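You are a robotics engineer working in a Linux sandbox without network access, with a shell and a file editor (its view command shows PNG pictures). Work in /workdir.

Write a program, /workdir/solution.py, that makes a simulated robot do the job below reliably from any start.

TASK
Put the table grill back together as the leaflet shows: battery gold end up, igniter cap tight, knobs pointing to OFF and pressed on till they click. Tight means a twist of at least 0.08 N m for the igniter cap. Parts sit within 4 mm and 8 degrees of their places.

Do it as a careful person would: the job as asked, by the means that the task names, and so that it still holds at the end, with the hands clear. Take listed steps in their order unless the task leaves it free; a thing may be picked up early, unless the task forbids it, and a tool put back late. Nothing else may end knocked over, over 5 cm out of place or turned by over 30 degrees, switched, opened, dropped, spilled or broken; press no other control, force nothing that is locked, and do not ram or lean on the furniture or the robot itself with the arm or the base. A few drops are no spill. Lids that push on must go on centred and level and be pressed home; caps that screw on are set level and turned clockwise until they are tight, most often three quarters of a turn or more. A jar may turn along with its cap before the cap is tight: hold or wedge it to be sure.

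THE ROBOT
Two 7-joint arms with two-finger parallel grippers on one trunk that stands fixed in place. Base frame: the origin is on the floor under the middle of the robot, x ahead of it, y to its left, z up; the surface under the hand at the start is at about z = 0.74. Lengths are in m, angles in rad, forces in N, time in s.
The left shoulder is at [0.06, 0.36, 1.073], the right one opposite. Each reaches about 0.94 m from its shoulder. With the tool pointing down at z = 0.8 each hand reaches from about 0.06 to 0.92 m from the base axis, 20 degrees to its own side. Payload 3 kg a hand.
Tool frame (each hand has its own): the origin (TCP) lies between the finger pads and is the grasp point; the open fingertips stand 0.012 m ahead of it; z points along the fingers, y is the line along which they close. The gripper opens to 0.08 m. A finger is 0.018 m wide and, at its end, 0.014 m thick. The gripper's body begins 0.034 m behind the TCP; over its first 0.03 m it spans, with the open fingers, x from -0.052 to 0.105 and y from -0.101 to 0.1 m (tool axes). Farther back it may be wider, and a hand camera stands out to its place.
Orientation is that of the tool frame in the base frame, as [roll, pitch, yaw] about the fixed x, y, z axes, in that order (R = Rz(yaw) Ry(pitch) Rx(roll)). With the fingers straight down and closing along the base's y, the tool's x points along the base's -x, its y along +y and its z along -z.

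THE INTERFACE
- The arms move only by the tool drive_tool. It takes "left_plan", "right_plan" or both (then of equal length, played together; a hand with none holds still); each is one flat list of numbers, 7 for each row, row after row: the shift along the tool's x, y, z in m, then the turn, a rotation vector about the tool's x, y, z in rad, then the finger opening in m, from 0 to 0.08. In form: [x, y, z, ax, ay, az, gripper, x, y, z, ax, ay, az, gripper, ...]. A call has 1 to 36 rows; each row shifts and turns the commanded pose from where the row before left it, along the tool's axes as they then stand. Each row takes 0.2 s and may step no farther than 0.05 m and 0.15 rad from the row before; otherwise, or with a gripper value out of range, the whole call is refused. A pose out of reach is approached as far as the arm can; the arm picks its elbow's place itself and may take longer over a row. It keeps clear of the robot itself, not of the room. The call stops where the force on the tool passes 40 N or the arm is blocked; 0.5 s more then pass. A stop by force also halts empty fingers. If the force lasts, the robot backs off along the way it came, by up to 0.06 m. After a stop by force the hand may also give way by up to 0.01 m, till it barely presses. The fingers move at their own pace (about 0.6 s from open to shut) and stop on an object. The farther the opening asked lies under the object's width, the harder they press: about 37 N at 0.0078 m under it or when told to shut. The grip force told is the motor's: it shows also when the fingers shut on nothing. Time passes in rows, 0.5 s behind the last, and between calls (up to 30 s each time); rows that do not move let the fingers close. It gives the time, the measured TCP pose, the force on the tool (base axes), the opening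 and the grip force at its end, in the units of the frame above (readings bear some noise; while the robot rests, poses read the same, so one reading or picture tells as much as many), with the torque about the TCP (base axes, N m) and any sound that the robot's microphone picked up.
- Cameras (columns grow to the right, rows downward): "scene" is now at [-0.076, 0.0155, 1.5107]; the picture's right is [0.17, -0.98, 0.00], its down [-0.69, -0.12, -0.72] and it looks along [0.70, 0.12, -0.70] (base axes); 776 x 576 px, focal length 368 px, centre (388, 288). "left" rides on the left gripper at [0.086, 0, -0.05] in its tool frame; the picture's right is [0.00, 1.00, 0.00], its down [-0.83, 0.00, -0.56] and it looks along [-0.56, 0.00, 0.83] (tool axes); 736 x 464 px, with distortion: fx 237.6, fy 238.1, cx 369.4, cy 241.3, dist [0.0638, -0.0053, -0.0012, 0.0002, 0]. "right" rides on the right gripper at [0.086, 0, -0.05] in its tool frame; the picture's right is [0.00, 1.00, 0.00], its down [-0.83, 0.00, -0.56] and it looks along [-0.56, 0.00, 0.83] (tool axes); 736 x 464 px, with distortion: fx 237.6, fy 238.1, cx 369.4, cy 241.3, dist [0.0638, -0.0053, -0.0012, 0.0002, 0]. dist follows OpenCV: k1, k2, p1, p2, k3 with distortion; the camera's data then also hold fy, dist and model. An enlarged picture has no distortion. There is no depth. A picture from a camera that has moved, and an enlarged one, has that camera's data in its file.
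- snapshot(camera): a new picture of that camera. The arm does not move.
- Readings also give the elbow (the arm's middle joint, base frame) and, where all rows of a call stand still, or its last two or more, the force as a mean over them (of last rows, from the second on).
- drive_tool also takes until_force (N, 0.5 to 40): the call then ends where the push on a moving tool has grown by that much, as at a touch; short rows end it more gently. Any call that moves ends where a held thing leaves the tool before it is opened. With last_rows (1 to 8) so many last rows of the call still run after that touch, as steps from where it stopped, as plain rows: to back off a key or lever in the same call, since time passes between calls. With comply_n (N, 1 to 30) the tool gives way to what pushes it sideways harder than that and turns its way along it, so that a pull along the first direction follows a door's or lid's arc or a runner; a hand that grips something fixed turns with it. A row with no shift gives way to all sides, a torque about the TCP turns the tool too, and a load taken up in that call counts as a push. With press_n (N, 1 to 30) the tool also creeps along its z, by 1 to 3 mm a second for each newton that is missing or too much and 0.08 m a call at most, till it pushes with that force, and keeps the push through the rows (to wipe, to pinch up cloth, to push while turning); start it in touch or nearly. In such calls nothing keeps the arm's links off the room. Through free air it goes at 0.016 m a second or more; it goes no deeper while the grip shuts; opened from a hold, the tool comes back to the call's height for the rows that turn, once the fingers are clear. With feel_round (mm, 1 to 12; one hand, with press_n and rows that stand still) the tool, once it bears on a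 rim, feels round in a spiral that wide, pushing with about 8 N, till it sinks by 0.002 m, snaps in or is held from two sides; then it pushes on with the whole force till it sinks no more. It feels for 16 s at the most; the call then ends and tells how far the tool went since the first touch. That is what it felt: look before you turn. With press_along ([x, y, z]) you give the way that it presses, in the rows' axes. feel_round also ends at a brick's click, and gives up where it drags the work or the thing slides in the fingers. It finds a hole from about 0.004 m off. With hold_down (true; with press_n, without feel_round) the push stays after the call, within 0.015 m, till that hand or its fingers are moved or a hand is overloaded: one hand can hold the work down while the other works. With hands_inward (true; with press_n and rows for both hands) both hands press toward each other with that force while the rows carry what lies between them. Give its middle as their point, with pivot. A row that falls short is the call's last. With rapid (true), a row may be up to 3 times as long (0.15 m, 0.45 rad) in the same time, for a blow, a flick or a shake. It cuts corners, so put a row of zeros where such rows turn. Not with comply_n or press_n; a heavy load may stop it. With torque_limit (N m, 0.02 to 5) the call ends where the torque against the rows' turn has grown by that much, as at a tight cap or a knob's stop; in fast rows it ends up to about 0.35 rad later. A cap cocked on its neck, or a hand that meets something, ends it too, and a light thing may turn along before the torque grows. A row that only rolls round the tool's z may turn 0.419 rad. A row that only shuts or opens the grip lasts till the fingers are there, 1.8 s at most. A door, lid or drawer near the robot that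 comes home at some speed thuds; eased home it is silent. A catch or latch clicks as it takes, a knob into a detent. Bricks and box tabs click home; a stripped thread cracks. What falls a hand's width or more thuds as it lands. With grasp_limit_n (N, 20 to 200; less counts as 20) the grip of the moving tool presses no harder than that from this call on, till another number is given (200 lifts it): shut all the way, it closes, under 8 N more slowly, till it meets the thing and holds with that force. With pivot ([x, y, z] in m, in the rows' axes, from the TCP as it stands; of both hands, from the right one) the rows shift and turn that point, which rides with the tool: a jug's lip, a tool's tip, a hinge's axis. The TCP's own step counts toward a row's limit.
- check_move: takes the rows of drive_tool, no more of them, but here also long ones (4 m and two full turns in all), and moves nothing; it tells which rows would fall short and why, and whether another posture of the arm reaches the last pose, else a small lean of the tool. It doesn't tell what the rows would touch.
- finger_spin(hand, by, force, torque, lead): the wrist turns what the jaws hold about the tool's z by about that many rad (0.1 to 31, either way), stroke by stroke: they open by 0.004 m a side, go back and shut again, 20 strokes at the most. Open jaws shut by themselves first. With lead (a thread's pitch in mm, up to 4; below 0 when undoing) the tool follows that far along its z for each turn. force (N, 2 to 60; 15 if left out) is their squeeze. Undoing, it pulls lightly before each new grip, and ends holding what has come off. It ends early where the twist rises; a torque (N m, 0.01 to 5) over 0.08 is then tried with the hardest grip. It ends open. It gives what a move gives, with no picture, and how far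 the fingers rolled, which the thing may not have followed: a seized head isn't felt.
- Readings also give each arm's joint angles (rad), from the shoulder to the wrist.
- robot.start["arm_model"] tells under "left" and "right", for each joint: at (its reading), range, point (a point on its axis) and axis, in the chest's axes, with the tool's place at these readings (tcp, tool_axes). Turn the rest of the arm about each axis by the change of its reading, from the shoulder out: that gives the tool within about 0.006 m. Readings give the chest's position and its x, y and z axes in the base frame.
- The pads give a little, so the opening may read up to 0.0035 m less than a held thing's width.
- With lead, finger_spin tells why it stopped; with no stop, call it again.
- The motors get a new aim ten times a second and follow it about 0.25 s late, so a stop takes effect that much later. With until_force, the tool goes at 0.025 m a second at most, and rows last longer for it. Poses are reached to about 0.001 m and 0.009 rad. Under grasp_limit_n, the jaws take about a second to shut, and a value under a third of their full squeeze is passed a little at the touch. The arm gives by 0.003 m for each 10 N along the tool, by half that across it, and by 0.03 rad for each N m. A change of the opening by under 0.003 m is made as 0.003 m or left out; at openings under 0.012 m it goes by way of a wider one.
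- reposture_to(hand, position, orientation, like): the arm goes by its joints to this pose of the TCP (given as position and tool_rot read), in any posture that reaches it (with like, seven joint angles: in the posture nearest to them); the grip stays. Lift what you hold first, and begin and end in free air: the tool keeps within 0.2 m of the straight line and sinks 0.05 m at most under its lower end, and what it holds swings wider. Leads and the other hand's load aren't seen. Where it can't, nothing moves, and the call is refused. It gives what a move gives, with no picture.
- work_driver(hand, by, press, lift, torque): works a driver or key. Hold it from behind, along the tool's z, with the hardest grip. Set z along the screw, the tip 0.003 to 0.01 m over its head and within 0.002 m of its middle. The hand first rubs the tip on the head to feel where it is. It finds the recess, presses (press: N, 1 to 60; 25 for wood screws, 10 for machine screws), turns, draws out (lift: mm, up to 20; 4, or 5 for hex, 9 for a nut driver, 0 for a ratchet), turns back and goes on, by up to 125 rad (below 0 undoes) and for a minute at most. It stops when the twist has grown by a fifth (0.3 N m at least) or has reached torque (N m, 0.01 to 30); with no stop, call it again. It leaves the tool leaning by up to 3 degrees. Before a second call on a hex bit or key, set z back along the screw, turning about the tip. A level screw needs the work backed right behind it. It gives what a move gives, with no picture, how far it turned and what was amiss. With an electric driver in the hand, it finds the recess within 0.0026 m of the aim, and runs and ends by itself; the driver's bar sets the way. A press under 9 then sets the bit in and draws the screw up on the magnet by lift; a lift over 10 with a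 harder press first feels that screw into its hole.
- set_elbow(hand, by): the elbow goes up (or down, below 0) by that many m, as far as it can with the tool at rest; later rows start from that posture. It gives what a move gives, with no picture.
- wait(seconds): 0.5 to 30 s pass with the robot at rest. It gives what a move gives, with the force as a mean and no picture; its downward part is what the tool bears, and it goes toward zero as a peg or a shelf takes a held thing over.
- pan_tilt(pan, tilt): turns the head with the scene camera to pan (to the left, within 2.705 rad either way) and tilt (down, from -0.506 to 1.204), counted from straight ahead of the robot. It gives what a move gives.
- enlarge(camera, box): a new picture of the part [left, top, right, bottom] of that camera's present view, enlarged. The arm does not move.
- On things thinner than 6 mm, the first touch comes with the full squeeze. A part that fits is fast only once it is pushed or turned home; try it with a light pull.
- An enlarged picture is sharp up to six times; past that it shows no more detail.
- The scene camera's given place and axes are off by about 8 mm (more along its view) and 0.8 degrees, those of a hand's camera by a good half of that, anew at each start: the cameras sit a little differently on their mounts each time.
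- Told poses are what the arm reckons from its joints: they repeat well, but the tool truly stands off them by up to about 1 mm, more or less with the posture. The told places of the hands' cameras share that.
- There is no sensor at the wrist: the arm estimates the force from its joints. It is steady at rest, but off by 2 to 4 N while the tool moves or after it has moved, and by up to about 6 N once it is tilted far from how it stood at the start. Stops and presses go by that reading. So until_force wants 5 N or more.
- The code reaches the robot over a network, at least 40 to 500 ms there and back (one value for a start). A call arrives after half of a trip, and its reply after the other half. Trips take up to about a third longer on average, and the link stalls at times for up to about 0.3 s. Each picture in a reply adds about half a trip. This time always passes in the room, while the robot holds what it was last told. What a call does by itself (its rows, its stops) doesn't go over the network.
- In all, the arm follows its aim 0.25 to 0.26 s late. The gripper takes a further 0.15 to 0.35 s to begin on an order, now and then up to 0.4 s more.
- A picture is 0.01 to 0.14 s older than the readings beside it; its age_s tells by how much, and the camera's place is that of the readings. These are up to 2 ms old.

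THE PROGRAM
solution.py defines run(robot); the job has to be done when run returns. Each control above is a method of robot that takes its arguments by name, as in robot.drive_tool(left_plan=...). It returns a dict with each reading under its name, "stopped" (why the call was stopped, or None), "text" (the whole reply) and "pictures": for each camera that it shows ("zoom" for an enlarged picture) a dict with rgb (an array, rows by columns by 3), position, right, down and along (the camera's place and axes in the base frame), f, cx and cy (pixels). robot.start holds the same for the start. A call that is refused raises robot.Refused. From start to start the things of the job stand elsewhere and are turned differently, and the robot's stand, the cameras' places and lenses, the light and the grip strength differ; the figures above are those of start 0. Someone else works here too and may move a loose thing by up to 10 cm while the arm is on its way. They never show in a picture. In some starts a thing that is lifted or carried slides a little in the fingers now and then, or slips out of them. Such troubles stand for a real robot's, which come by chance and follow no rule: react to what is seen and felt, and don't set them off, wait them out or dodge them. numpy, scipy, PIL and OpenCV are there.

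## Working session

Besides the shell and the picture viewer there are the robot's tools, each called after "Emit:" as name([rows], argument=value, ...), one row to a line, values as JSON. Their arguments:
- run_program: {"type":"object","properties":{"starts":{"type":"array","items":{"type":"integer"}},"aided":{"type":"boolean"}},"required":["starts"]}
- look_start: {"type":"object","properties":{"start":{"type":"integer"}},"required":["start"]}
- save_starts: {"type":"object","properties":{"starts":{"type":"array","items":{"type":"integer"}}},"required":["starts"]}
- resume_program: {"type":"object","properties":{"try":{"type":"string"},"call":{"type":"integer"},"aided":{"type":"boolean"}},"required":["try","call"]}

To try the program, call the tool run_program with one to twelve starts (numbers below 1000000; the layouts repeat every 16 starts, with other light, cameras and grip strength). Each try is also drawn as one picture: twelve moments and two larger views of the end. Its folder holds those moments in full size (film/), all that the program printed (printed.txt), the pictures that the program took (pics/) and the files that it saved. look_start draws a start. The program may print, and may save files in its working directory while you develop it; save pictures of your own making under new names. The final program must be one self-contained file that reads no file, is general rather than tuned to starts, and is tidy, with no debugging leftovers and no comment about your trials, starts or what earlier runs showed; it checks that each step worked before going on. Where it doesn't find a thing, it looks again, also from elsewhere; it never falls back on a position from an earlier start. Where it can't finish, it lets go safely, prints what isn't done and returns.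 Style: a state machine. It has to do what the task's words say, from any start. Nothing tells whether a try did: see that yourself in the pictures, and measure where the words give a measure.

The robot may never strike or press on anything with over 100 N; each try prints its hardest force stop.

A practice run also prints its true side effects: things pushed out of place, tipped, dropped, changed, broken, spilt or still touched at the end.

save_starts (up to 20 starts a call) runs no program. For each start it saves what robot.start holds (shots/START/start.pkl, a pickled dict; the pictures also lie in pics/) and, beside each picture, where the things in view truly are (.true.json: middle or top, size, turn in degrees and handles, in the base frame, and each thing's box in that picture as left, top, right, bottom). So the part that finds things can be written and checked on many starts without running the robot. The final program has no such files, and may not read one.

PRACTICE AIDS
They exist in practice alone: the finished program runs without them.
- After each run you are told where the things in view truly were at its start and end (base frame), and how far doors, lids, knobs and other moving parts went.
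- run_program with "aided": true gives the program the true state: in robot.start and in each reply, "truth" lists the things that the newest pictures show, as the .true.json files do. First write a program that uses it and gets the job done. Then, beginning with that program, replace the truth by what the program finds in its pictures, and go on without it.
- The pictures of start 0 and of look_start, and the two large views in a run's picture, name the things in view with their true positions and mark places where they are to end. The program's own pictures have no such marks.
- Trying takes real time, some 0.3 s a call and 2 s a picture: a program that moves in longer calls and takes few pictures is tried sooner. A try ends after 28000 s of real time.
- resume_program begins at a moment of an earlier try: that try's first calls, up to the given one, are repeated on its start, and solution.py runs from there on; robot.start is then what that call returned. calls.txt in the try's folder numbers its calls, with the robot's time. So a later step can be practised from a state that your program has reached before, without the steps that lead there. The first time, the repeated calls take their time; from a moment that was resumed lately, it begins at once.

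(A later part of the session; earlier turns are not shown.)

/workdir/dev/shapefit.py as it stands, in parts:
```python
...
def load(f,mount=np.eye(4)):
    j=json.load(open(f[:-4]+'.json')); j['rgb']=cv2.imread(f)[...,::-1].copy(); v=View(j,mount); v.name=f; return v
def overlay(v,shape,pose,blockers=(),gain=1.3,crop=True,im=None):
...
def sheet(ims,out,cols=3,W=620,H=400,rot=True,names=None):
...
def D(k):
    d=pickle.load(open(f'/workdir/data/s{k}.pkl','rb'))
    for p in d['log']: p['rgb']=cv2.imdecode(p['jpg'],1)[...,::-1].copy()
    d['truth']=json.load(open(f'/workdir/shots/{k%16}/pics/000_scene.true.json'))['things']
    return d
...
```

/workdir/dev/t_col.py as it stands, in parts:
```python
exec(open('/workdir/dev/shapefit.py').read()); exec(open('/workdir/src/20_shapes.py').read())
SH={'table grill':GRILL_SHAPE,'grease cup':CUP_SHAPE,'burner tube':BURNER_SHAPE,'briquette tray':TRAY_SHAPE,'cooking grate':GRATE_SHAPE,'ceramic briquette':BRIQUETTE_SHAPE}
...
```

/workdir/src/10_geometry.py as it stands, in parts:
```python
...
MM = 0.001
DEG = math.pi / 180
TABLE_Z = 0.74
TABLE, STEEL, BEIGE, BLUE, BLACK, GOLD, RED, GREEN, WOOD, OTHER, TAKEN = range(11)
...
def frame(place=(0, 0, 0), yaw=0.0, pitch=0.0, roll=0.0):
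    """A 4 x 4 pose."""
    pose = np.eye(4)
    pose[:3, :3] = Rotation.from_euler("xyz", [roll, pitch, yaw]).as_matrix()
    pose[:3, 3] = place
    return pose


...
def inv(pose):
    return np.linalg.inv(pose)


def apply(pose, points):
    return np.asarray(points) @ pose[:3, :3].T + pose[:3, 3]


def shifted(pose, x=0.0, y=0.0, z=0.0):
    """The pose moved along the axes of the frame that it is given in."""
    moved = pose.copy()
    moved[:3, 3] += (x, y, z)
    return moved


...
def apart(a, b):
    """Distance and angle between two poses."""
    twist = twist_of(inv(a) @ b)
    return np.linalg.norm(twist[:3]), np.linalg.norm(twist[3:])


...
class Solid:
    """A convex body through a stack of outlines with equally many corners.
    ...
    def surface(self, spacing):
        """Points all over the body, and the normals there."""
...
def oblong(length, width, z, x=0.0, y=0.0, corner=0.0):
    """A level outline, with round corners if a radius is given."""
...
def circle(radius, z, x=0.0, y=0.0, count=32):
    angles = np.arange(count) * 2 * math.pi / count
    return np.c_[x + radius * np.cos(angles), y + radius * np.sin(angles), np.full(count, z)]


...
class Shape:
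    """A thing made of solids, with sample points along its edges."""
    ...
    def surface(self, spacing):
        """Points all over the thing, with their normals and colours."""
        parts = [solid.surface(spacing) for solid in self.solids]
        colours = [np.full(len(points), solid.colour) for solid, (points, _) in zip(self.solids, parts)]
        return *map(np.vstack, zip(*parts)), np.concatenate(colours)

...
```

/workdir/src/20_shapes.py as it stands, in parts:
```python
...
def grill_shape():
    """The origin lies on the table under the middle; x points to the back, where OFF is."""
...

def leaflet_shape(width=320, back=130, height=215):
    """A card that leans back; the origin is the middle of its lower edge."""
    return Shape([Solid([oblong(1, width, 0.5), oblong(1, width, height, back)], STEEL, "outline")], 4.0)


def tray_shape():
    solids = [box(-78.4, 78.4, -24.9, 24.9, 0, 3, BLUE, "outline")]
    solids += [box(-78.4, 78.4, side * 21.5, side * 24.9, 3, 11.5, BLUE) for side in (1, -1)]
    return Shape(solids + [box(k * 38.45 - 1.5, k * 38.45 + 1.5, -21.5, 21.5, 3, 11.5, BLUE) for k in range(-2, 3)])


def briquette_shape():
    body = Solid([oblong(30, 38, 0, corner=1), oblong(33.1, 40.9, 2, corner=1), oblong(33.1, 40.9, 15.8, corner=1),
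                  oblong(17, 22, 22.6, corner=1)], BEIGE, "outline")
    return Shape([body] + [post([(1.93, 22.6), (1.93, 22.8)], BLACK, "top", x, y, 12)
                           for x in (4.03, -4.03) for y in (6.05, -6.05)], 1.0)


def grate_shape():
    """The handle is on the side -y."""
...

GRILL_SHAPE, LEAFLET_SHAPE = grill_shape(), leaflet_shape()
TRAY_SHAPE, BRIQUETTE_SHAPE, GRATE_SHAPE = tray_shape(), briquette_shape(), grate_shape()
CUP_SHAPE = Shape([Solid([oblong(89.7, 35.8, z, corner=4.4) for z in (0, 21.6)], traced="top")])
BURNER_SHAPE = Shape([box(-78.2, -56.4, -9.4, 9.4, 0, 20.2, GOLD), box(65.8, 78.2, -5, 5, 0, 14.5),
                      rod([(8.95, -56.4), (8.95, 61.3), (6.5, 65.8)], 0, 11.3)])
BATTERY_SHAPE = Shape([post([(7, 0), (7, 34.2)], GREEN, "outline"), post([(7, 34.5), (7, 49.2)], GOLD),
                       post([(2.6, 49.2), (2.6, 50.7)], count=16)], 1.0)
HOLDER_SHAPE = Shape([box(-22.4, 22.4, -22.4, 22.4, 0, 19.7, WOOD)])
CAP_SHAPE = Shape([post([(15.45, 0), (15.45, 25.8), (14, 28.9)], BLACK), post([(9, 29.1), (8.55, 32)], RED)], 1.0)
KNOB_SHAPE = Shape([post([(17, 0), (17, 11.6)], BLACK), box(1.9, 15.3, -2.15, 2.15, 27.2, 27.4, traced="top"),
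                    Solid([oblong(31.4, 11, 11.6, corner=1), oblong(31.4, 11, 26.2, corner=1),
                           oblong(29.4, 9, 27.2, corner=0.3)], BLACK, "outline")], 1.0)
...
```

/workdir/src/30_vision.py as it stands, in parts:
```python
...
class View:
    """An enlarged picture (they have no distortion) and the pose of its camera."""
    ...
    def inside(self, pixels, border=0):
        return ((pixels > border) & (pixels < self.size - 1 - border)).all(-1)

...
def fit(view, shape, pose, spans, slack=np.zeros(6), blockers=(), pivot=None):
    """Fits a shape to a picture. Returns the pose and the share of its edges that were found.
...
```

```bash
cd /workdir; export OMP_NUM_THREADS=1; python3 - <<'E'
s=open('src/20_shapes.py').read()
a=s.index('def leaflet_shape'); b=s.index('def tray_shape')
s=s[:a]+s[b:]
s=s.replace('''GRILL_SHAPE, LEAFLET_SHAPE = grill_shape(), leaflet_shape()
TRAY_SHAPE, BRIQUETTE_SHAPE, GRATE_SHAPE = tray_shape(), briquette_shape(), grate_shape()
''','''GRILL_SHAPE, TRAY_SHAPE, BRIQUETTE_SHAPE, GRATE_SHAPE = grill_shape(), tray_shape(), briquette_shape(), grate_shape()
LEAFLET_SHAPE = Shape([Solid([oblong(1, 420, 3), oblong(1, 420, 257, 159)], BEIGE, "outline")], 4.0)
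''')
open('src/20_shapes.py','w').write(s)
E
cat > src/25_kinds.py <<'E'


# ---------------------------------------------------------------- how the parts are held and where they go

FINGERS_DOWN = np.diag([-1.0, 1.0, -1.0])
TIP = 12.4 * MM


def tool_pose(place, heading=0.0, roll=0.0, lean=0.0):
    """Fingers down and closing along y; then leant about that line (tips forward), rolled and turned."""
    pose = frame(place)
    pose[:3, :3] = Rotation.from_euler("ZXY", [heading, roll, -lean]).as_matrix() @ FINGERS_DOWN
    return pose


@dataclass(eq=False)
class Grip:
    pose: np.ndarray  # of the tool, in the part's axes
    width: float
    opening: float
    cost: float


@dataclass(eq=False)
class Kind:
    name: str
    shape: Shape
    colour: int  # by which it is spotted
    turns: int = 1  # it is the same again after this share of a full turn
    grips: list = field(default_factory=list)
    entry: float = 0.0  # this far over its seat it first meets its guides
    drop: float = 0.0  # it may be let go this far over its seat
    rests: list = field(default_factory=lambda: [np.eye(4)])

    def likes(self, pose):
        """The poses that are as good as this one."""
        return [pose @ frame(yaw=2 * math.pi * k / self.turns) for k in range(self.turns)]


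@dataclass(eq=False)
class Thing:
    kind: Kind
    pose: np.ndarray


GRILL = Kind("grill", GRILL_SHAPE, STEEL)
LEAFLET = Kind("leaflet", LEAFLET_SHAPE, BEIGE)
HOLDER = Kind("battery holder", HOLDER_SHAPE, WOOD, 4)
CUP = Kind("grease cup", CUP_SHAPE, STEEL, 2)
BURNER = Kind("burner", BURNER_SHAPE, GOLD)
TRAY = Kind("tray", TRAY_SHAPE, BLUE, 2)
BRIQUETTE = Kind("briquette", BRIQUETTE_SHAPE, BEIGE, 2)
GRATE = Kind("grate", GRATE_SHAPE, STEEL)
BATTERY = Kind("battery", BATTERY_SHAPE, GOLD, 24)
CAP = Kind("igniter cap", CAP_SHAPE, BLACK, 24)
KNOB = Kind("knob", KNOB_SHAPE, BLACK)
E
cat > src/35_finder.py <<'E'


# ---------------------------------------------------------------- spotting things by their colours

# Logarithms of red / green, green / blue and green, less those of the table: the mean and the spread.
HUES = np.array([[[0.00, 0.00, -0.05], [0.08, 0.05, 0.45]],  # TABLE
                 [[-0.42, -0.13, 0.45], [0.08, 0.05, 0.42]],  # STEEL
                 [[-0.36, -0.01, 0.60], [0.07, 0.04, 0.35]],  # BEIGE
                 [[-0.60, -0.35, -0.45], [0.12, 0.07, 0.35]],  # BLUE
                 [[-0.33, -0.14, -0.85], [0.16, 0.06, 0.30]],  # BLACK
                 [[-0.05, 0.78, -0.10], [0.22, 0.20, 0.50]],  # GOLD
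                 [[0.57, -0.07, -0.40], [0.18, 0.08, 0.35]],  # RED
                 [[-0.85, 0.22, -0.30], [0.20, 0.10, 0.35]],  # GREEN
                 [[-0.17, 0.22, 0.00], [0.08, 0.06, 0.35]]], np.float32)  # WOOD


def hues_of(rgb):
    tone = np.log(rgb.astype(np.float32) + 12)
    return np.dstack([tone[..., 0] - tone[..., 1], tone[..., 1] - tone[..., 2], tone[..., 1]])


class Chart:
    """A reduced copy of a view, with the odds of each colour at each pixel."""

    def __init__(self, view, zoom=0.5):
        self.view, self.zoom = view, zoom
        hues = hues_of(cv2.resize(view.rgb, None, fx=zoom, fy=zoom, interpolation=cv2.INTER_AREA))
        wood = (np.abs(hues[..., 0] - 0.48) < 0.2) & (np.abs(hues[..., 1] - 0.14) < 0.17)
        hues -= np.median(hues[wood], axis=0) if wood.mean() > 0.03 else (0.45, 0.15, 4.6)
        odds = np.array([(1 + (((hues - mean) / spread) ** 2).sum(2) / 6) ** -5 for mean, spread in HUES])
        self.odds = odds / (odds.sum(0) + 2e-5)
        self.open = np.ones(hues.shape[:2], np.float32)

    def project(self, points):
        return (self.view.project(points) + 0.5) * self.zoom - 0.5

    def ground(self, pixels, z):
        return self.view.ground((np.asarray(pixels) + 0.5) / self.zoom - 0.5, z)

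    def paint(self, canvas, shape, pose, corner=(0, 0)):
        eye = apply(inv(pose), self.view.pose[:3, 3])
        for solid in sorted(shape.solids, key=lambda solid: -np.linalg.norm(solid.middle - eye) - solid.radius):
            pixels = np.clip(self.project(apply(pose, solid.corners)) - corner, -9999, 9999)
            cv2.fillConvexPoly(canvas, cv2.convexHull(np.int32(8 * pixels)), solid.colour, shift=3)
        return canvas

    def cover(self, shape, pose, rim=2):
        """Marks the pixels of a known thing as explained."""
        drawn = self.paint(np.zeros(self.open.shape, np.uint8), shape, pose)
        self.open[cv2.dilate(drawn, None, iterations=rim) > 0] = 0

    def match(self, shape, pose, reach):
        """Shifts a pose by up to reach (m) to where the colours agree best. Returns it with its score."""
        middle = apply(pose, shape.middle)
        scale = self.view.scale(middle) * self.zoom
        rim, reach = max(2, round(4 * MM * scale)), round(reach * scale)
        pixels = self.project(apply(pose, shape.corners))
        low, high = np.floor(pixels.min(0)).astype(int) - rim, np.ceil(pixels.max(0)).astype(int) + rim
        if (high - low > 2 * self.view.size * self.zoom).any():
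            return pose, 0.0
        drawn = self.paint(np.zeros((high - low)[::-1], np.uint8), shape, pose, low)
        halo = (cv2.dilate(drawn, None, iterations=rim) > 0) & (drawn == 0)

        def under(layer, mask):
            window = cv2.warpAffine(layer * self.open, np.c_[np.eye(2), reach - low], tuple(high - low + 2 * reach))
            return cv2.matchTemplate(window, mask.astype(np.float32), cv2.TM_CCORR)

        def mean(layer, mask):
            return under(layer, mask) / (0.9 * under(1, mask) + 0.1 * mask.sum() + 1e-3)

        colours, areas = np.unique(drawn[drawn > 0], return_counts=True)
        scores = sum(share * mean(0.6 * self.odds[colour] + 0.4 * (1 - self.odds[TABLE]), drawn == colour)
                     for colour, share in zip(colours, np.sqrt(areas) / np.sqrt(areas).sum()))
        scores -= 0.7 * mean(0.6 * self.odds[colours[areas.argmax()]] + 0.4 * (1 - self.odds[TABLE]), halo)
        _, score, _, shift = cv2.minMaxLoc(scores)
        return shifted(pose, *self.ground(self.project(middle) + shift - reach, middle[2])[0] - middle), score

    def table_outline(self):
        """The table's top, as a polygon in the base frame."""
        mask = cv2.morphologyEx(np.uint8(self.odds[TABLE] > 0.7), cv2.MORPH_OPEN, np.ones((5, 5)))
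        contour = max(cv2.findContours(mask, cv2.RETR_EXTERNAL, cv2.CHAIN_APPROX_SIMPLE)[0], key=cv2.contourArea)
        top, underside = (np.float32(self.ground(cv2.convexHull(contour)[:, 0], z)[:, :2])
                          for z in (TABLE_Z, TABLE_Z - 0.03))
        return cv2.intersectConvexConvex(top, underside)[1].reshape(-1, 2)


def within(outline, place):
    """How far a place lies inside a polygon."""
    return cv2.pointPolygonTest(outline, (float(place[0]), float(place[1])), True)


def identify(chart, kind, pixel, blockers, rests, spans):
    """The best pose of a kind whose spotting colour shows at a pixel: its worth, the pose, and its two scores."""
    points, _, colours = kind.shape.surface(6 * MM)
    mark = points[colours == kind.colour]
    reach = 0.3 * np.ptp(mark, axis=0).max() + 5 * MM
    pitch = min(0.35, 14 * MM / np.ptp(points, axis=0).max()) if kind.shape.high[2] < 0.08 else 0.2
    trials = []
    for rest in rests:
        sweep = 2 * math.pi / (kind.turns if abs(rest[2, 2]) > 0.99 else 1)
        for yaw in np.linspace(0, sweep, math.ceil(sweep / pitch), endpoint=False):
            pose = frame([0, 0, TABLE_Z], yaw) @ rest
            anchor = apply(pose, mark.mean(0))
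            trials.append(chart.match(kind.shape, shifted(pose, *chart.ground(pixel, anchor[2])[0] - anchor), reach))
    trials.sort(key=lambda trial: -trial[1])
    results = [(0.0, None, 0.0, 0.0)]
    for pose, score in trials[:5]:
        if score > max(0.3, trials[0][1] - 0.12):
            turn = 0 if kind.turns > 4 and abs(pose[2, 2]) > 0.99 else pitch
            pose, support = fit(chart.view, kind.shape, pose, [*spans, 0, 0, turn], blockers=blockers)
            score = chart.match(kind.shape, pose, 0)[1]
            results.append((score + support, pose, score, support))
    return max(results, key=lambda result: result[0])


def spot(chart, wanted, known, outline, spans=(0.006, 0.006, 0), tipped=False):
    """Finds things of the wanted kinds (a list with repeats) among the unexplained pixels of a chart."""
    found, wanted = [], list(wanted)
    area = cv2.fillConvexPoly(np.zeros_like(chart.open), np.int32(chart.project(
        np.c_[outline, np.full(len(outline), TABLE_Z + 0.02)])), 1)
    scale = chart.view.scale(chart.view.ground(chart.view.size / 2, TABLE_Z)[0]) * chart.zoom
    for colour in (BLUE, WOOD, GOLD, BEIGE, BLACK, STEEL):
        untried = area.copy()
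        for _ in range(len(wanted) + 6):
            kinds = [kind for kind in dict.fromkeys(wanted) if kind.colour == colour]
            if not kinds:
                break
            size = min(min((kind.shape.high - kind.shape.low)[:2]) for kind in kinds) * scale
            density = cv2.GaussianBlur(chart.odds[colour] * chart.open, (0, 0), 0.3 * size) * untried
            _, peak, _, pixel = cv2.minMaxLoc(density)
            if peak < 0.2:
                break
            blockers = [(thing.kind.shape, thing.pose) for thing in known + found]
            results = {kind: identify(chart, kind, pixel, blockers, kind.rests if tipped else kind.rests[:1], spans)
                       for kind in kinds}
            kind = max(kinds, key=lambda kind: results[kind][0])
            worth, pose, score, support = results[kind]
            LOG.append((kind.name, round(peak, 2), round(score, 2), round(support, 2), pose is not None and pose[:2, 3].round(3).tolist()))
            if worth > 1.2 and support > 0.6 and chart.view.inside(
                    chart.view.project(apply(pose, kind.shape.corners))).all():
                found.append(Thing(kind, pose))
                found[-1].log = LOG.pop()
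                wanted.remove(kind)
                chart.cover(kind.shape, pose)
            else:
                cv2.circle(untried, pixel, round(size), 0, -1)
    return found
LOG=[]
E
cat > dev/lib.py <<'E'
import os; os.environ['OMP_NUM_THREADS']='1'
exec(open('/workdir/dev/shapefit.py').read())
for f in sorted(glob.glob('/workdir/src/*.py')): exec(compile(open(f).read(),f,'exec'))
import time
NAMES={'table grill':GRILL,'grease cup':CUP,'burner tube':BURNER,'briquette tray':TRAY,'cooking grate':GRATE,'ceramic briquette':BRIQUETTE}
def truths(T): return [Thing(NAMES[t['name']],frame(t['centre'][:2]+[.74],(t['yaw']+90)*DEG)) for t in T if t['name'] in NAMES]
E
cat > dev/t_find.py <<'E'
exec(open('/workdir/dev/lib.py').read())
SM=pickle.load(open('data/smounts.pkl','rb')); ims=[]
for k in map(int,sys.argv[1:]):
    d=D(k); TT=truths(d['truth']); t0=time.time(); LOG.clear()
    w=View(d['log'][0]); c=Chart(w,1); out=c.table_outline(); g=spot(c,[GRILL],[],out,(.02,.015,.02))
    print(k,'grill',[(x.log,((x.pose-TT[0].pose)[:3,3]*1000).round()) for x in g],LOG,round(time.time()-t0,1),out.min(0),out.max(0)); LOG.clear()
    w=View(d['log'][0],SM[k]); c=Chart(w,1); out=c.table_outline(); known=[TT[0]]; c.cover(GRILL_SHAPE,TT[0].pose); l=spot(c,[LEAFLET],known,out,(.02,.02,0)); print('  leaflet',[x.log for x in l],LOG); LOG.clear(); known+=l
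    wanted=[CUP,HOLDER,BATTERY,CAP]+[BURNER,TRAY,GRATE,KNOB]*2+[BRIQUETTE]*8
    for p in d['log'][1:5]:
        c=Chart(View(p,SM[k]))
        for t in known: c.cover(t.kind.shape,t.pose)
        for t in spot(c,wanted,known,out): known.append(t); wanted.remove(t.kind)
    s=''
    for t in known[1:]:
        e=min([(np.linalg.norm((t.pose-u.pose)[:2,3])*1000,min(apart(p,u.pose)[1] for p in t.kind.likes(t.pose))/DEG) for u in TT if u.kind is t.kind],default=(0,0))
        s+=f' {t.kind.name[:5]} {t.log[2]}/{t.log[3]}'+(f'({e[0]:.0f},{e[1]:.0f})' if e[0]>2.5 or e[1]>2.5 else '')
    print(s); print('  missing',[w.name for w in wanted],'rejected',LOG,round(time.time()-t0,1))
    im=None
    for t in known: im=overlay(w,t.kind.shape,t.pose,crop=False,im=im,gain=1.)
    cv2.polylines(im,[np.int32(w.project(np.c_[out,np.full(len(out),.74)]))],True,(0,255,255)); ims.append(im[100:460,100:])
sheet(ims,'pics/t.png',2,900,480,rot=False)
E
python3 dev/t_find.py 0 1 2 3
```

```text
0 grill [(('grill', 0.73, 0.61, 0.82, [0.749, 0.179]), array([ -0.,  -3., -21.]))] [('grill', 0.74, 0.28, 0.6, [1.044, 0.058])] 2.4 [ 0.478 -0.441] [1.243 0.759]
  leaflet [] [('leaflet', 0.26, 0.0, 0.0, False), ('leaflet', 0.25, 0.0, 0.0, False), ('leaflet', 0.25, 0.29, 0.59, [0.968, 0.134]), ('leaflet', 0.24, 0.0, 0.0, False), ('leaflet', 0.22, 0.0, 0.0, False), ('leaflet', 0.2, 0.0, 0.0, False)]
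 batte 0.8/0.86 batte 0.37/0.97 briqu 0.8/0.94 briqu 0.77/0.82 knob 0.8/0.91 ignit 0.81/0.97 knob 0.75/0.94 greas 0.63/0.97 briqu 0.8/0.98 briqu 0.82/0.96(3,0) briqu 0.81/0.96 briqu 0.79/0.96 briqu 0.78/0.82(3,2) briqu 0.79/0.95 tray 0.91/0.89 grate 0.73/0.93 grate 0.76/0.91 tray 0.92/0.93 burne 0.82/0.78
  missing ['burner'] rejected [('tray', 0.67, 0.49, 0.4, [1.072, -0.439]), ('tray', 0.6, 0.47, 0.29, [0.632, -0.469]), ('tray', 0.59, 0.45, 0.23, [0.799, -0.458]), ('tray', 0.58, 0.51, 0.37, [1.034, -0.442]), ('tray', 0.58, 0.44, 0.28, [0.879, -0.453]), ('tray', 0.57, 0.47, 0.28, [0.632, -0.469]), ('tray', 0.21, 0.44, 0.28, [0.956, -0.459]), ('briquette', 0.84, 0.77, 0.99, [0.753, -0.089]), ('briquette', 0.48, 0.78, 0.99, [0.753, -0.089]), ('grate', 0.63, 0.32, 0.37, [1.061, 0.091]), ('grate', 0.54, 0.34, 0.43, [1.103, -0.007]), ('grate', 0.51, 0.29, 0.42, [1.058, 0.259]), ('grate', 0.79, 0.3, 0.15, [1.222, 0.11]), ('grate', 0.65, 0.31, 0.31, [1.057, 0.293]), ('grate', 0.31, 0.33, 0.5, [0.951, 0.131]), ('burner', 0.99, 0.81, 0.88, [0.613, 0.482]), ('burner', 0.6, 0.81, 0.89, [0.613, 0.482]), ('burner', 0.52, 0.81, 0.89, [0.613, 0.482]), ('burner', 0.42, 0.81, 0.88, [0.613, 0.482]), ('burner', 0.37, 0.81, 0.88, [0.613, 0.482])] 19.1
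1 grill [(('grill', 0.85, 0.66, 0.83, [0.721, 0.179]), array([-17., -18.,   3.]))] [('grill', 0.92, 0.0, 0.0, False)] 1.8 [ 0.46  -0.443] [1.274 0.803]
  leaflet [] [('leaflet', 0.3, 0.0, 0.0, False)]
 batte 0.8/0.86 batte 0.39/0.98 briqu 0.73/0.94(3,0) briqu 0.7/0.89(3,1) knob 0.77/0.96 knob 0.79/0.92 ignit 0.8/0.97 greas 0.61/0.68(189,10) briqu 0.78/0.9(4,0) briqu 0.77/0.93(3,0) briqu 0.72/0.92(3,0) briqu 0.74/0.87(4,1) briqu 0.75/0.96(3,0) briqu 0.74/0.8(3,0) tray 0.9/0.96 grate 0.73/0.92 grate 0.72/0.94 tray 0.89/0.96 burne 0.76/0.92
  missing ['burner'] rejected [('tray', 0.61, 0.44, 0.27, [0.648, -0.446]), ('tray', 0.61, 0.45, 0.27, [0.636, -0.447]), ('tray', 0.6, 0.5, 0.34, [1.022, -0.408]), ('tray', 0.59, 0.45, 0.26, [0.781, -0.432]), ('tray', 0.58, 0.46, 0.32, [0.887, -0.422]), ('tray', 0.57, 0.44, 0.34, [0.947, -0.416]), ('tray', 0.57, 0.45, 0.46, [1.073, -0.456]), ('briquette', 0.69, 0.71, 0.87, [0.72, -0.079]), ('briquette', 0.65, 0.72, 0.95, [0.853, -0.08]), ('briquette', 0.58, 0.27, 0.97, [1.022, -0.052]), ('briquette', 0.56, 0.71, 0.87, [0.72, -0.079]), ('grease cup', 0.96, 0.55, 0.66, [1.004, -0.111]), ('grate', 0.39, 0.25, 0.66, [1.022, -0.03]), ('grate', 0.26, 0.0, 0.0, False), ('grate', 0.88, 0.3, 0.78, [1.165, -0.009]), ('grate', 0.7, 0.44, 0.15, [1.137, 0.167]), ('grate', 0.5, 0.41, 0.37, [1.165, -0.072]), ('grate', 0.38, 0.37, 0.17, [1.038, 0.265]), ('grate', 0.3, 0.38, 0.3, [0.983, -0.045]), ('grate', 0.27, 0.0, 0.0, False), ('grate', 0.87, 0.3, 0.22, [1.186, 0.129]), ('grate', 0.85, 0.35, 0.23, [1.041, 0.247]), ('grate', 0.44, 0.31, 0.29, [1.148, 0.301]), ('burner', 0.99, 0.8, 0.78, [0.598, 0.492]), ('burner', 0.55, 0.8, 0.78, [0.598, 0.492]), ('burner', 0.5, 0.81, 0.78, [0.598, 0.492]), ('burner', 0.41, 0.81, 0.78, [0.598, 0.492]), ('burner', 0.4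, 0.8, 0.78, [0.598, 0.492])] 21.6
2 grill [(('grill', 0.76, 0.54, 0.75, [0.786, 0.053]), array([ 20.,   5., -13.]))] [] 1.3 [ 0.531 -0.587] [1.344 0.673]
  leaflet [] [('leaflet', 0.43, 0.31, 0.76, [0.949, -0.076]), ('leaflet', 0.41, 0.33, 0.6, [0.887, -0.059]), ('leaflet', 0.33, 0.3, 0.6, [1.051, 0.712]), ('leaflet', 0.3, 0.28, 0.42, [1.279, 0.254]), ('leaflet', 0.3, 0.25, 0.39, [0.813, -0.163]), ('leaflet', 0.23, 0.18, 0.51, [0.931, 0.661]), ('leaflet', 0.22, 0.0, 0.0, False)]
 batte 0.77/0.87 batte 0.37/0.97 briqu 0.78/0.95 briqu 0.77/0.94 briqu 0.73/0.93 briqu 0.75/0.91 briqu 0.62/0.77(3,1) briqu 0.74/0.87 briqu 0.74/0.89 briqu 0.59/0.94 knob 0.79/0.93 knob 0.77/0.96 ignit 0.78/0.98 greas 0.66/0.99 tray 0.8/0.86 burne 0.81/0.78 burne 0.8/0.89 grate 0.72/0.93 grate 0.7/0.93(5,0) tray 0.89/0.82
  missing [] rejected [('tray', 0.62, 0.5, 0.24, [0.98, -0.598]), ('tray', 0.55, 0.47, 0.33, [0.709, -0.579]), ('tray', 0.55, 0.49, 0.33, [0.729, -0.581]), ('tray', 0.54, 0.5, 0.27, [0.98, -0.598]), ('tray', 0.32, 0.48, 0.34, [0.721, -0.58]), ('briquette', 0.67, 0.3, 0.86, [1.018, -0.233]), ('briquette', 0.61, 0.0, 0.0, False), ('briquette', 0.55, 0.3, 0.87, [1.024, -0.2]), ('grease cup', 0.93, 0.55, 0.44, [1.009, -0.288]), ('grease cup', 0.91, 0.4, 0.29, [1.034, -0.139]), ('grease cup', 0.91, 0.54, 0.43, [1.021, -0.291]), ('grease cup', 0.88, 0.37, 0.36, [0.975, -0.15]), ('grate', 0.86, 0.29, 0.74, [1.148, -0.231]), ('grate', 0.66, 0.29, 0.25, [0.981, -0.103]), ('grate', 0.57, 0.38, 0.46, [1.142, -0.261]), ('grate', 0.56, 0.29, 0.21, [1.136, -0.142]), ('grate', 0.5, 0.31, 0.5, [1.141, -0.263]), ('grate', 0.3, 0.65, 0.95, [0.927, 0.252]), ('grate', 0.29, 0.41, 0.25, [1.134, 0.018]), ('tray', 0.98, 0.9, 0.81, [0.813, 0.537]), ('tray', 0.67, 0.9, 0.81, [0.813, 0.537]), ('tray', 0.54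, 0.9, 0.81, [0.813, 0.537]), ('tray', 0.22, 0.75, 0.53, [0.804, 0.533])] 22.2
3 grill [(('grill', 0.82, 0.67, 0.83, [0.739, 0.16]), array([-4., 10., 15.]))] [('grill', 0.92, 0.0, 0.0, False)] 1.7 [ 0.538 -0.45 ] [1.282 0.785]
  leaflet [] []
 batte 0.81/0.94 batte 0.37/0.96 briqu 0.59/0.95 briqu 0.58/0.96 briqu 0.58/0.96 knob 0.84/0.95 ignit 0.83/0.95 knob 0.82/0.93 greas 0.66/0.99 briqu 0.67/0.95 briqu 0.69/0.75 briqu 0.65/0.92 briqu 0.63/0.96 briqu 0.62/0.97 tray 0.89/0.95 grate 0.69/0.88 grate 0.71/0.93 tray 0.93/0.86 burne 0.78/0.95 burne 0.8/0.95
  missing [] rejected [('tray', 0.67, 0.5, 0.32, [1.058, -0.47]), ('tray', 0.64, 0.46, 0.2, [0.669, -0.483]), ('tray', 0.61, 0.46, 0.24, [0.617, -0.486]), ('tray', 0.59, 0.45, 0.19, [0.669, -0.483]), ('tray', 0.58, 0.51, 0.28, [1.018, -0.471]), ('tray', 0.57, 0.45, 0.21, [0.902, -0.477]), ('briquette', 0.5, 0.31, 1.0, [0.993, -0.089]), ('briquette', 0.41, 0.59, 0.97, [0.75, -0.1]), ('briquette', 0.31, 0.59, 0.97, [0.75, -0.1]), ('grease cup', 0.98, 0.7, 0.45, [0.959, -0.14]), ('grease cup', 0.79, 0.5, 0.54, [0.922, -0.107]), ('grate', 0.69, 0.35, 0.37, [0.96, -0.079]), ('grate', 0.83, 0.39, 0.44, [1.129, -0.036]), ('grate', 0.69, 0.35, 0.38, [1.14, -0.1]), ('grate', 0.25, 0.3, 0.42, [0.959, -0.071]), ('grate', 0.22, 0.42, 0.33, [1.09, 0.172]), ('burner', 0.96, 0.76, 0.94, [0.646, 0.463]), ('burner', 0.39, 0.76, 0.94, [0.646, 0.463]), ('burner', 0.23, 0.76, 0.94, [0.646, 0.463]), ('grate', 0.74, 0.36, 0.33, [1.168, 0.089]), ('grate', 0.66, 0.38, 0.3, [1.029, 0.202])] 18.3
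```

```bash
cd /workdir; python3 - <<'E'
s=open('src/35_finder.py').read()
s=s.replace('''    area = cv2.fillConvexPoly(np.zeros_like(chart.open), np.int32(chart.project(
        np.c_[outline, np.full(len(outline), TABLE_Z + 0.02)])), 1)
''','''    chart.confine(outline)
    for thing in known:
        chart.cover(thing.kind.shape, thing.pose)
''').replace("untried = area.copy()","untried = np.ones_like(chart.open)")
s=s.replace('''    def match(self, shape, pose, reach):
        """Shifts''','''    def confine(self, outline):
        """Marks all pixels beyond the table as explained."""
        rows, columns = np.indices(self.open.shape)
        places = self.ground(np.c_[columns.ravel(), rows.ravel()], TABLE_Z)[:, :2]
        for a, b in zip(outline, np.roll(outline, -1, 0)):
            across = (b - a)[::-1] * [1, -1]
            self.open *= ((places - a) @ across * ((outline.mean(0) - a) @ across) > 0).reshape(self.open.shape)

    def match(self, shape, pose, reach):
        """Shifts''')
s=s.replace("(BLUE, WOOD, GOLD, BEIGE","(BLUE, GOLD, WOOD, BEIGE")
s=s.replace('''            if worth > 1.2 and support > 0.6 and chart.view.inside(
                    chart.view.project(apply(pose, kind.shape.corners))).all():
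                found.append(Thing(kind, pose))
                found[-1].log = LOG.pop()
                wanted.remove(kind)
                chart.cover(kind.shape, pose)
            else:
                cv2.circle(untried, pixel, round(size), 0, -1)
''','''            if worth < 1.2 or support < 0.6:
                cv2.circle(untried, pixel, round(0.6 * size), 0, -1)
                continue
            chart.cover(kind.shape, pose)
            if chart.view.inside(chart.view.project(apply(pose, kind.shape.points))).mean() > 0.9:
                found.append(Thing(kind, pose))
                found[-1].log = LOG.pop()
                wanted.remove(kind)
''')
s=s.replace('''        top, underside = (np.float32(self.ground(cv2.convexHull(contour)[:, 0], z)[:, :2])
                          for z in (TABLE_Z, TABLE_Z - 0.03))''','''        corners = cv2.approxPolyDP(cv2.convexHull(contour), 1.5, True)[:, 0]
        top, underside = (np.float32(self.ground(corners, z)[:, :2]) for z in (TABLE_Z, TABLE_Z - 0.03))''')
open('src/35_finder.py','w').write(s)
s=open('src/20_shapes.py').read().replace('257, 159)], BEIGE','257, 159)], STEEL'); open('src/20_shapes.py','w').write(s)
s=open('src/25_kinds.py').read().replace('LEAFLET_SHAPE, BEIGE','LEAFLET_SHAPE, STEEL'); open('src/25_kinds.py','w').write(s)
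s=open('dev/t_find.py').read().replace("'rejected',LOG,","'rejected',len(LOG),[l for l in LOG if .95<l[2]+l[3]<1.3],").replace("    im=None\n","    pickle.dump((out,[(t.kind.name,t.pose) for t in known]),open(f'data/w{k}.pkl','wb')); im=None\n"); open('dev/t_find.py','w').write(s)
E
python3 dev/t_find.py 4 5 6 7 > /tmp/o2 & sleep 3; python3 dev/t_find.py 0 1 2 3; wait; cat /tmp/o2
```

```text
0 grill [(('grill', 0.73, 0.61, 0.82, [0.749, 0.179]), array([ -0.,  -3., -21.]))] [] 1.6 [ 0.478 -0.441] [1.243 0.759]
  leaflet [('leaflet', 0.57, 0.67, 0.95, [1.015, 0.146])] []
 leafl 0.67/0.95 batte 0.56/0.82 batte 0.82/0.89 briqu 0.8/0.94 briqu 0.79/0.82 knob 0.8/0.91 ignit 0.81/0.97 knob 0.75/0.94 greas 0.63/0.97 briqu 0.8/0.98 briqu 0.82/0.96(3,0) briqu 0.81/0.96 briqu 0.79/0.96 briqu 0.78/0.82(3,2) briqu 0.79/0.95 tray 0.91/0.89 grate 0.73/0.93 grate 0.76/0.91 tray 0.92/0.93 burne 0.81/0.88 burne 0.82/0.78
  missing [] rejected 1 [] 8.5
1 grill [(('grill', 0.84, 0.66, 0.83, [0.721, 0.179]), array([-17., -18.,   3.]))] [] 1.3 [ 0.46  -0.441] [1.274 0.802]
  leaflet [('leaflet', 0.81, 0.66, 0.8, [0.921, 0.081])] []
 leafl 0.66/0.8 batte 0.58/0.83 batte 0.8/0.89 briqu 0.73/0.94(3,0) briqu 0.7/0.89(3,1) knob 0.77/0.96 knob 0.79/0.92 ignit 0.8/0.97 greas 0.68/1.0 briqu 0.78/0.9(4,0) briqu 0.77/0.93(3,0) briqu 0.72/0.92(3,0) briqu 0.74/0.87(4,1) briqu 0.75/0.96(3,0) briqu 0.74/0.8(3,0) tray 0.9/0.96 grate 0.73/0.92 grate 0.72/0.94 tray 0.89/0.96 burne 0.8/0.78 burne 0.76/0.92
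  missing [] rejected 2 [] 8.7
2 grill [(('grill', 0.76, 0.54, 0.74, [0.786, 0.053]), array([ 20.,   5., -13.]))] [] 1.4 [ 0.532 -0.586] [1.344 0.672]
  leaflet [('leaflet', 0.49, 0.52, 0.8, [0.948, -0.076])] []
 leafl 0.52/0.8 batte 0.56/0.83 batte 0.78/0.89 briqu 0.78/0.95 briqu 0.77/0.94 briqu 0.73/0.93 briqu 0.75/0.91 briqu 0.62/0.77(3,1) briqu 0.74/0.87 briqu 0.74/0.89 briqu 0.6/0.94 knob 0.79/0.93 knob 0.77/0.96 ignit 0.78/0.98 greas 0.66/0.99 tray 0.8/0.86 burne 0.81/0.78 burne 0.8/0.89 grate 0.72/0.93 grate 0.7/0.93(5,0) tray 0.89/0.82
  missing [] rejected 2 [] 9.1
3 grill [(('grill', 0.62, 0.52, 0.81, [0.761, 0.163]), array([18., 13., -5.]))] [('grill', 0.82, 0.47, 0.51, [0.732, 0.158]), ('grill', 0.76, 0.4, 0.55, [1.009, -0.016])] 3.3 [ 0.54  -0.449] [1.281 0.784]
  leaflet [('leaflet', 0.79, 0.74, 0.86, [0.926, 0.059])] []
 leafl 0.74/0.86 batte 0.57/0.78 batte 0.83/0.97 briqu 0.59/0.95 briqu 0.58/0.96 briqu 0.58/0.96 knob 0.84/0.95 ignit 0.83/0.95 knob 0.82/0.93 greas 0.66/0.99 briqu 0.67/0.95 briqu 0.69/0.75 briqu 0.65/0.92 briqu 0.63/0.96 briqu 0.62/0.97 tray 0.89/0.95 burne 0.76/0.94 grate 0.69/0.88 grate 0.71/0.93 tray 0.93/0.86 burne 0.78/0.95
  missing [] rejected 1 [] 10.7
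4 grill [(('grill', 0.68, 0.61, 0.82, [0.732, 0.056]), array([-14.,  15.,  19.]))] [] 1.3 [ 0.507 -0.604] [1.34  0.673]
  leaflet [('leaflet', 0.46, 0.51, 0.9, [0.948, -0.069])] []
 leafl 0.51/0.9 batte 0.58/0.78 batte 0.74/0.95 briqu 0.81/0.92(3,1) briqu 0.82/0.94(3,1) briqu 0.78/0.93(3,0) briqu 0.78/0.91(3,0) briqu 0.79/0.94(3,1) briqu 0.76/0.95(3,0) briqu 0.76/0.84(3,2) briqu 0.75/0.8(3,0) knob 0.78/0.93 ignit 0.82/0.93 knob 0.78/0.93 greas 0.76/0.61(8,0) tray 0.88/0.91 burne 0.8/0.72 burne 0.84/0.9 grate 0.72/0.82 grate 0.63/0.89(2,180) tray 0.91/0.85
  missing [] rejected 5 [] 10.6
5 grill [(('grill', 0.76, 0.65, 0.83, [0.702, 0.092]), array([-11.,  -0.,  15.]))] [] 1.5 [ 0.546 -0.508] [1.294 0.717]
  leaflet [('leaflet', 0.68, 0.71, 0.89, [0.94, 0.02])] []
 leafl 0.71/0.89 batte 0.58/0.82 batte 0.85/1.0 briqu 0.77/0.97(3,0) briqu 0.77/0.97(3,0) briqu 0.73/0.97(3,1) briqu 0.74/0.89(3,1) briqu 0.74/0.94(3,0) knob 0.81/0.93 ignit 0.8/0.97 knob 0.72/0.97 greas 0.64/1.0 briqu 0.78/0.9(3,0) briqu 0.75/0.92(3,0) briqu 0.74/0.94(3,0) tray 0.89/0.93 burne 0.78/0.84 burne 0.84/0.93 grate 0.71/0.85 grate 0.7/0.92 tray 0.92/0.89
  missing [] rejected 4 [] 9.6
6 grill [(('grill', 0.85, 0.67, 0.87, [0.777, -0.017]), array([-10.,  -7.,  12.]))] [] 1.4 [ 0.557 -0.624] [1.338 0.611]
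  leaflet [('leaflet', 0.73, 0.76, 0.99, [0.981, -0.121])] []
 leafl 0.76/0.99 batte 0.58/0.8 batte 0.82/0.95 briqu 0.81/0.97(3,0) briqu 0.81/0.95(3,0) briqu 0.78/0.92(4,1) briqu 0.78/0.83(3,1) briqu 0.71/0.92(3,0) briqu 0.77/0.92(3,1) briqu 0.75/0.79(3,0) briqu 0.75/0.95(3,1) knob 0.8/0.94 knob 0.79/0.95 ignit 0.82/0.94 greas 0.62/1.0 grate 0.7/0.97(3,1) tray 0.89/0.92 tray 0.91/0.89 burne 0.81/0.86 burne 0.8/0.87 grate 0.7/0.93
  missing [] rejected 1 [] 8.6
7 grill [(('grill', 0.6, 0.6, 0.85, [0.7, 0.091]), array([-9., 11., 23.]))] [] 1.5 [ 0.537 -0.524] [1.317 0.713]
  leaflet [('leaflet', 0.4, 0.47, 0.9, [0.978, -0.032])] []
 leafl 0.47/0.9 batte 0.58/0.81 batte 0.79/0.97 briqu 0.81/0.97 briqu 0.75/0.89 briqu 0.76/0.94 briqu 0.77/0.92 briqu 0.73/0.89 briqu 0.72/0.92 knob 0.78/0.9 ignit 0.8/0.92 knob 0.73/0.93 greas 0.72/1.0 briqu 0.78/0.88 briqu 0.77/0.92 tray 0.87/0.94 tray 0.91/0.88 burne 0.83/0.8 grate 0.74/0.89 grate 0.73/0.95 burne 0.86/0.86
  missing [] rejected 3 [] 9.0
```

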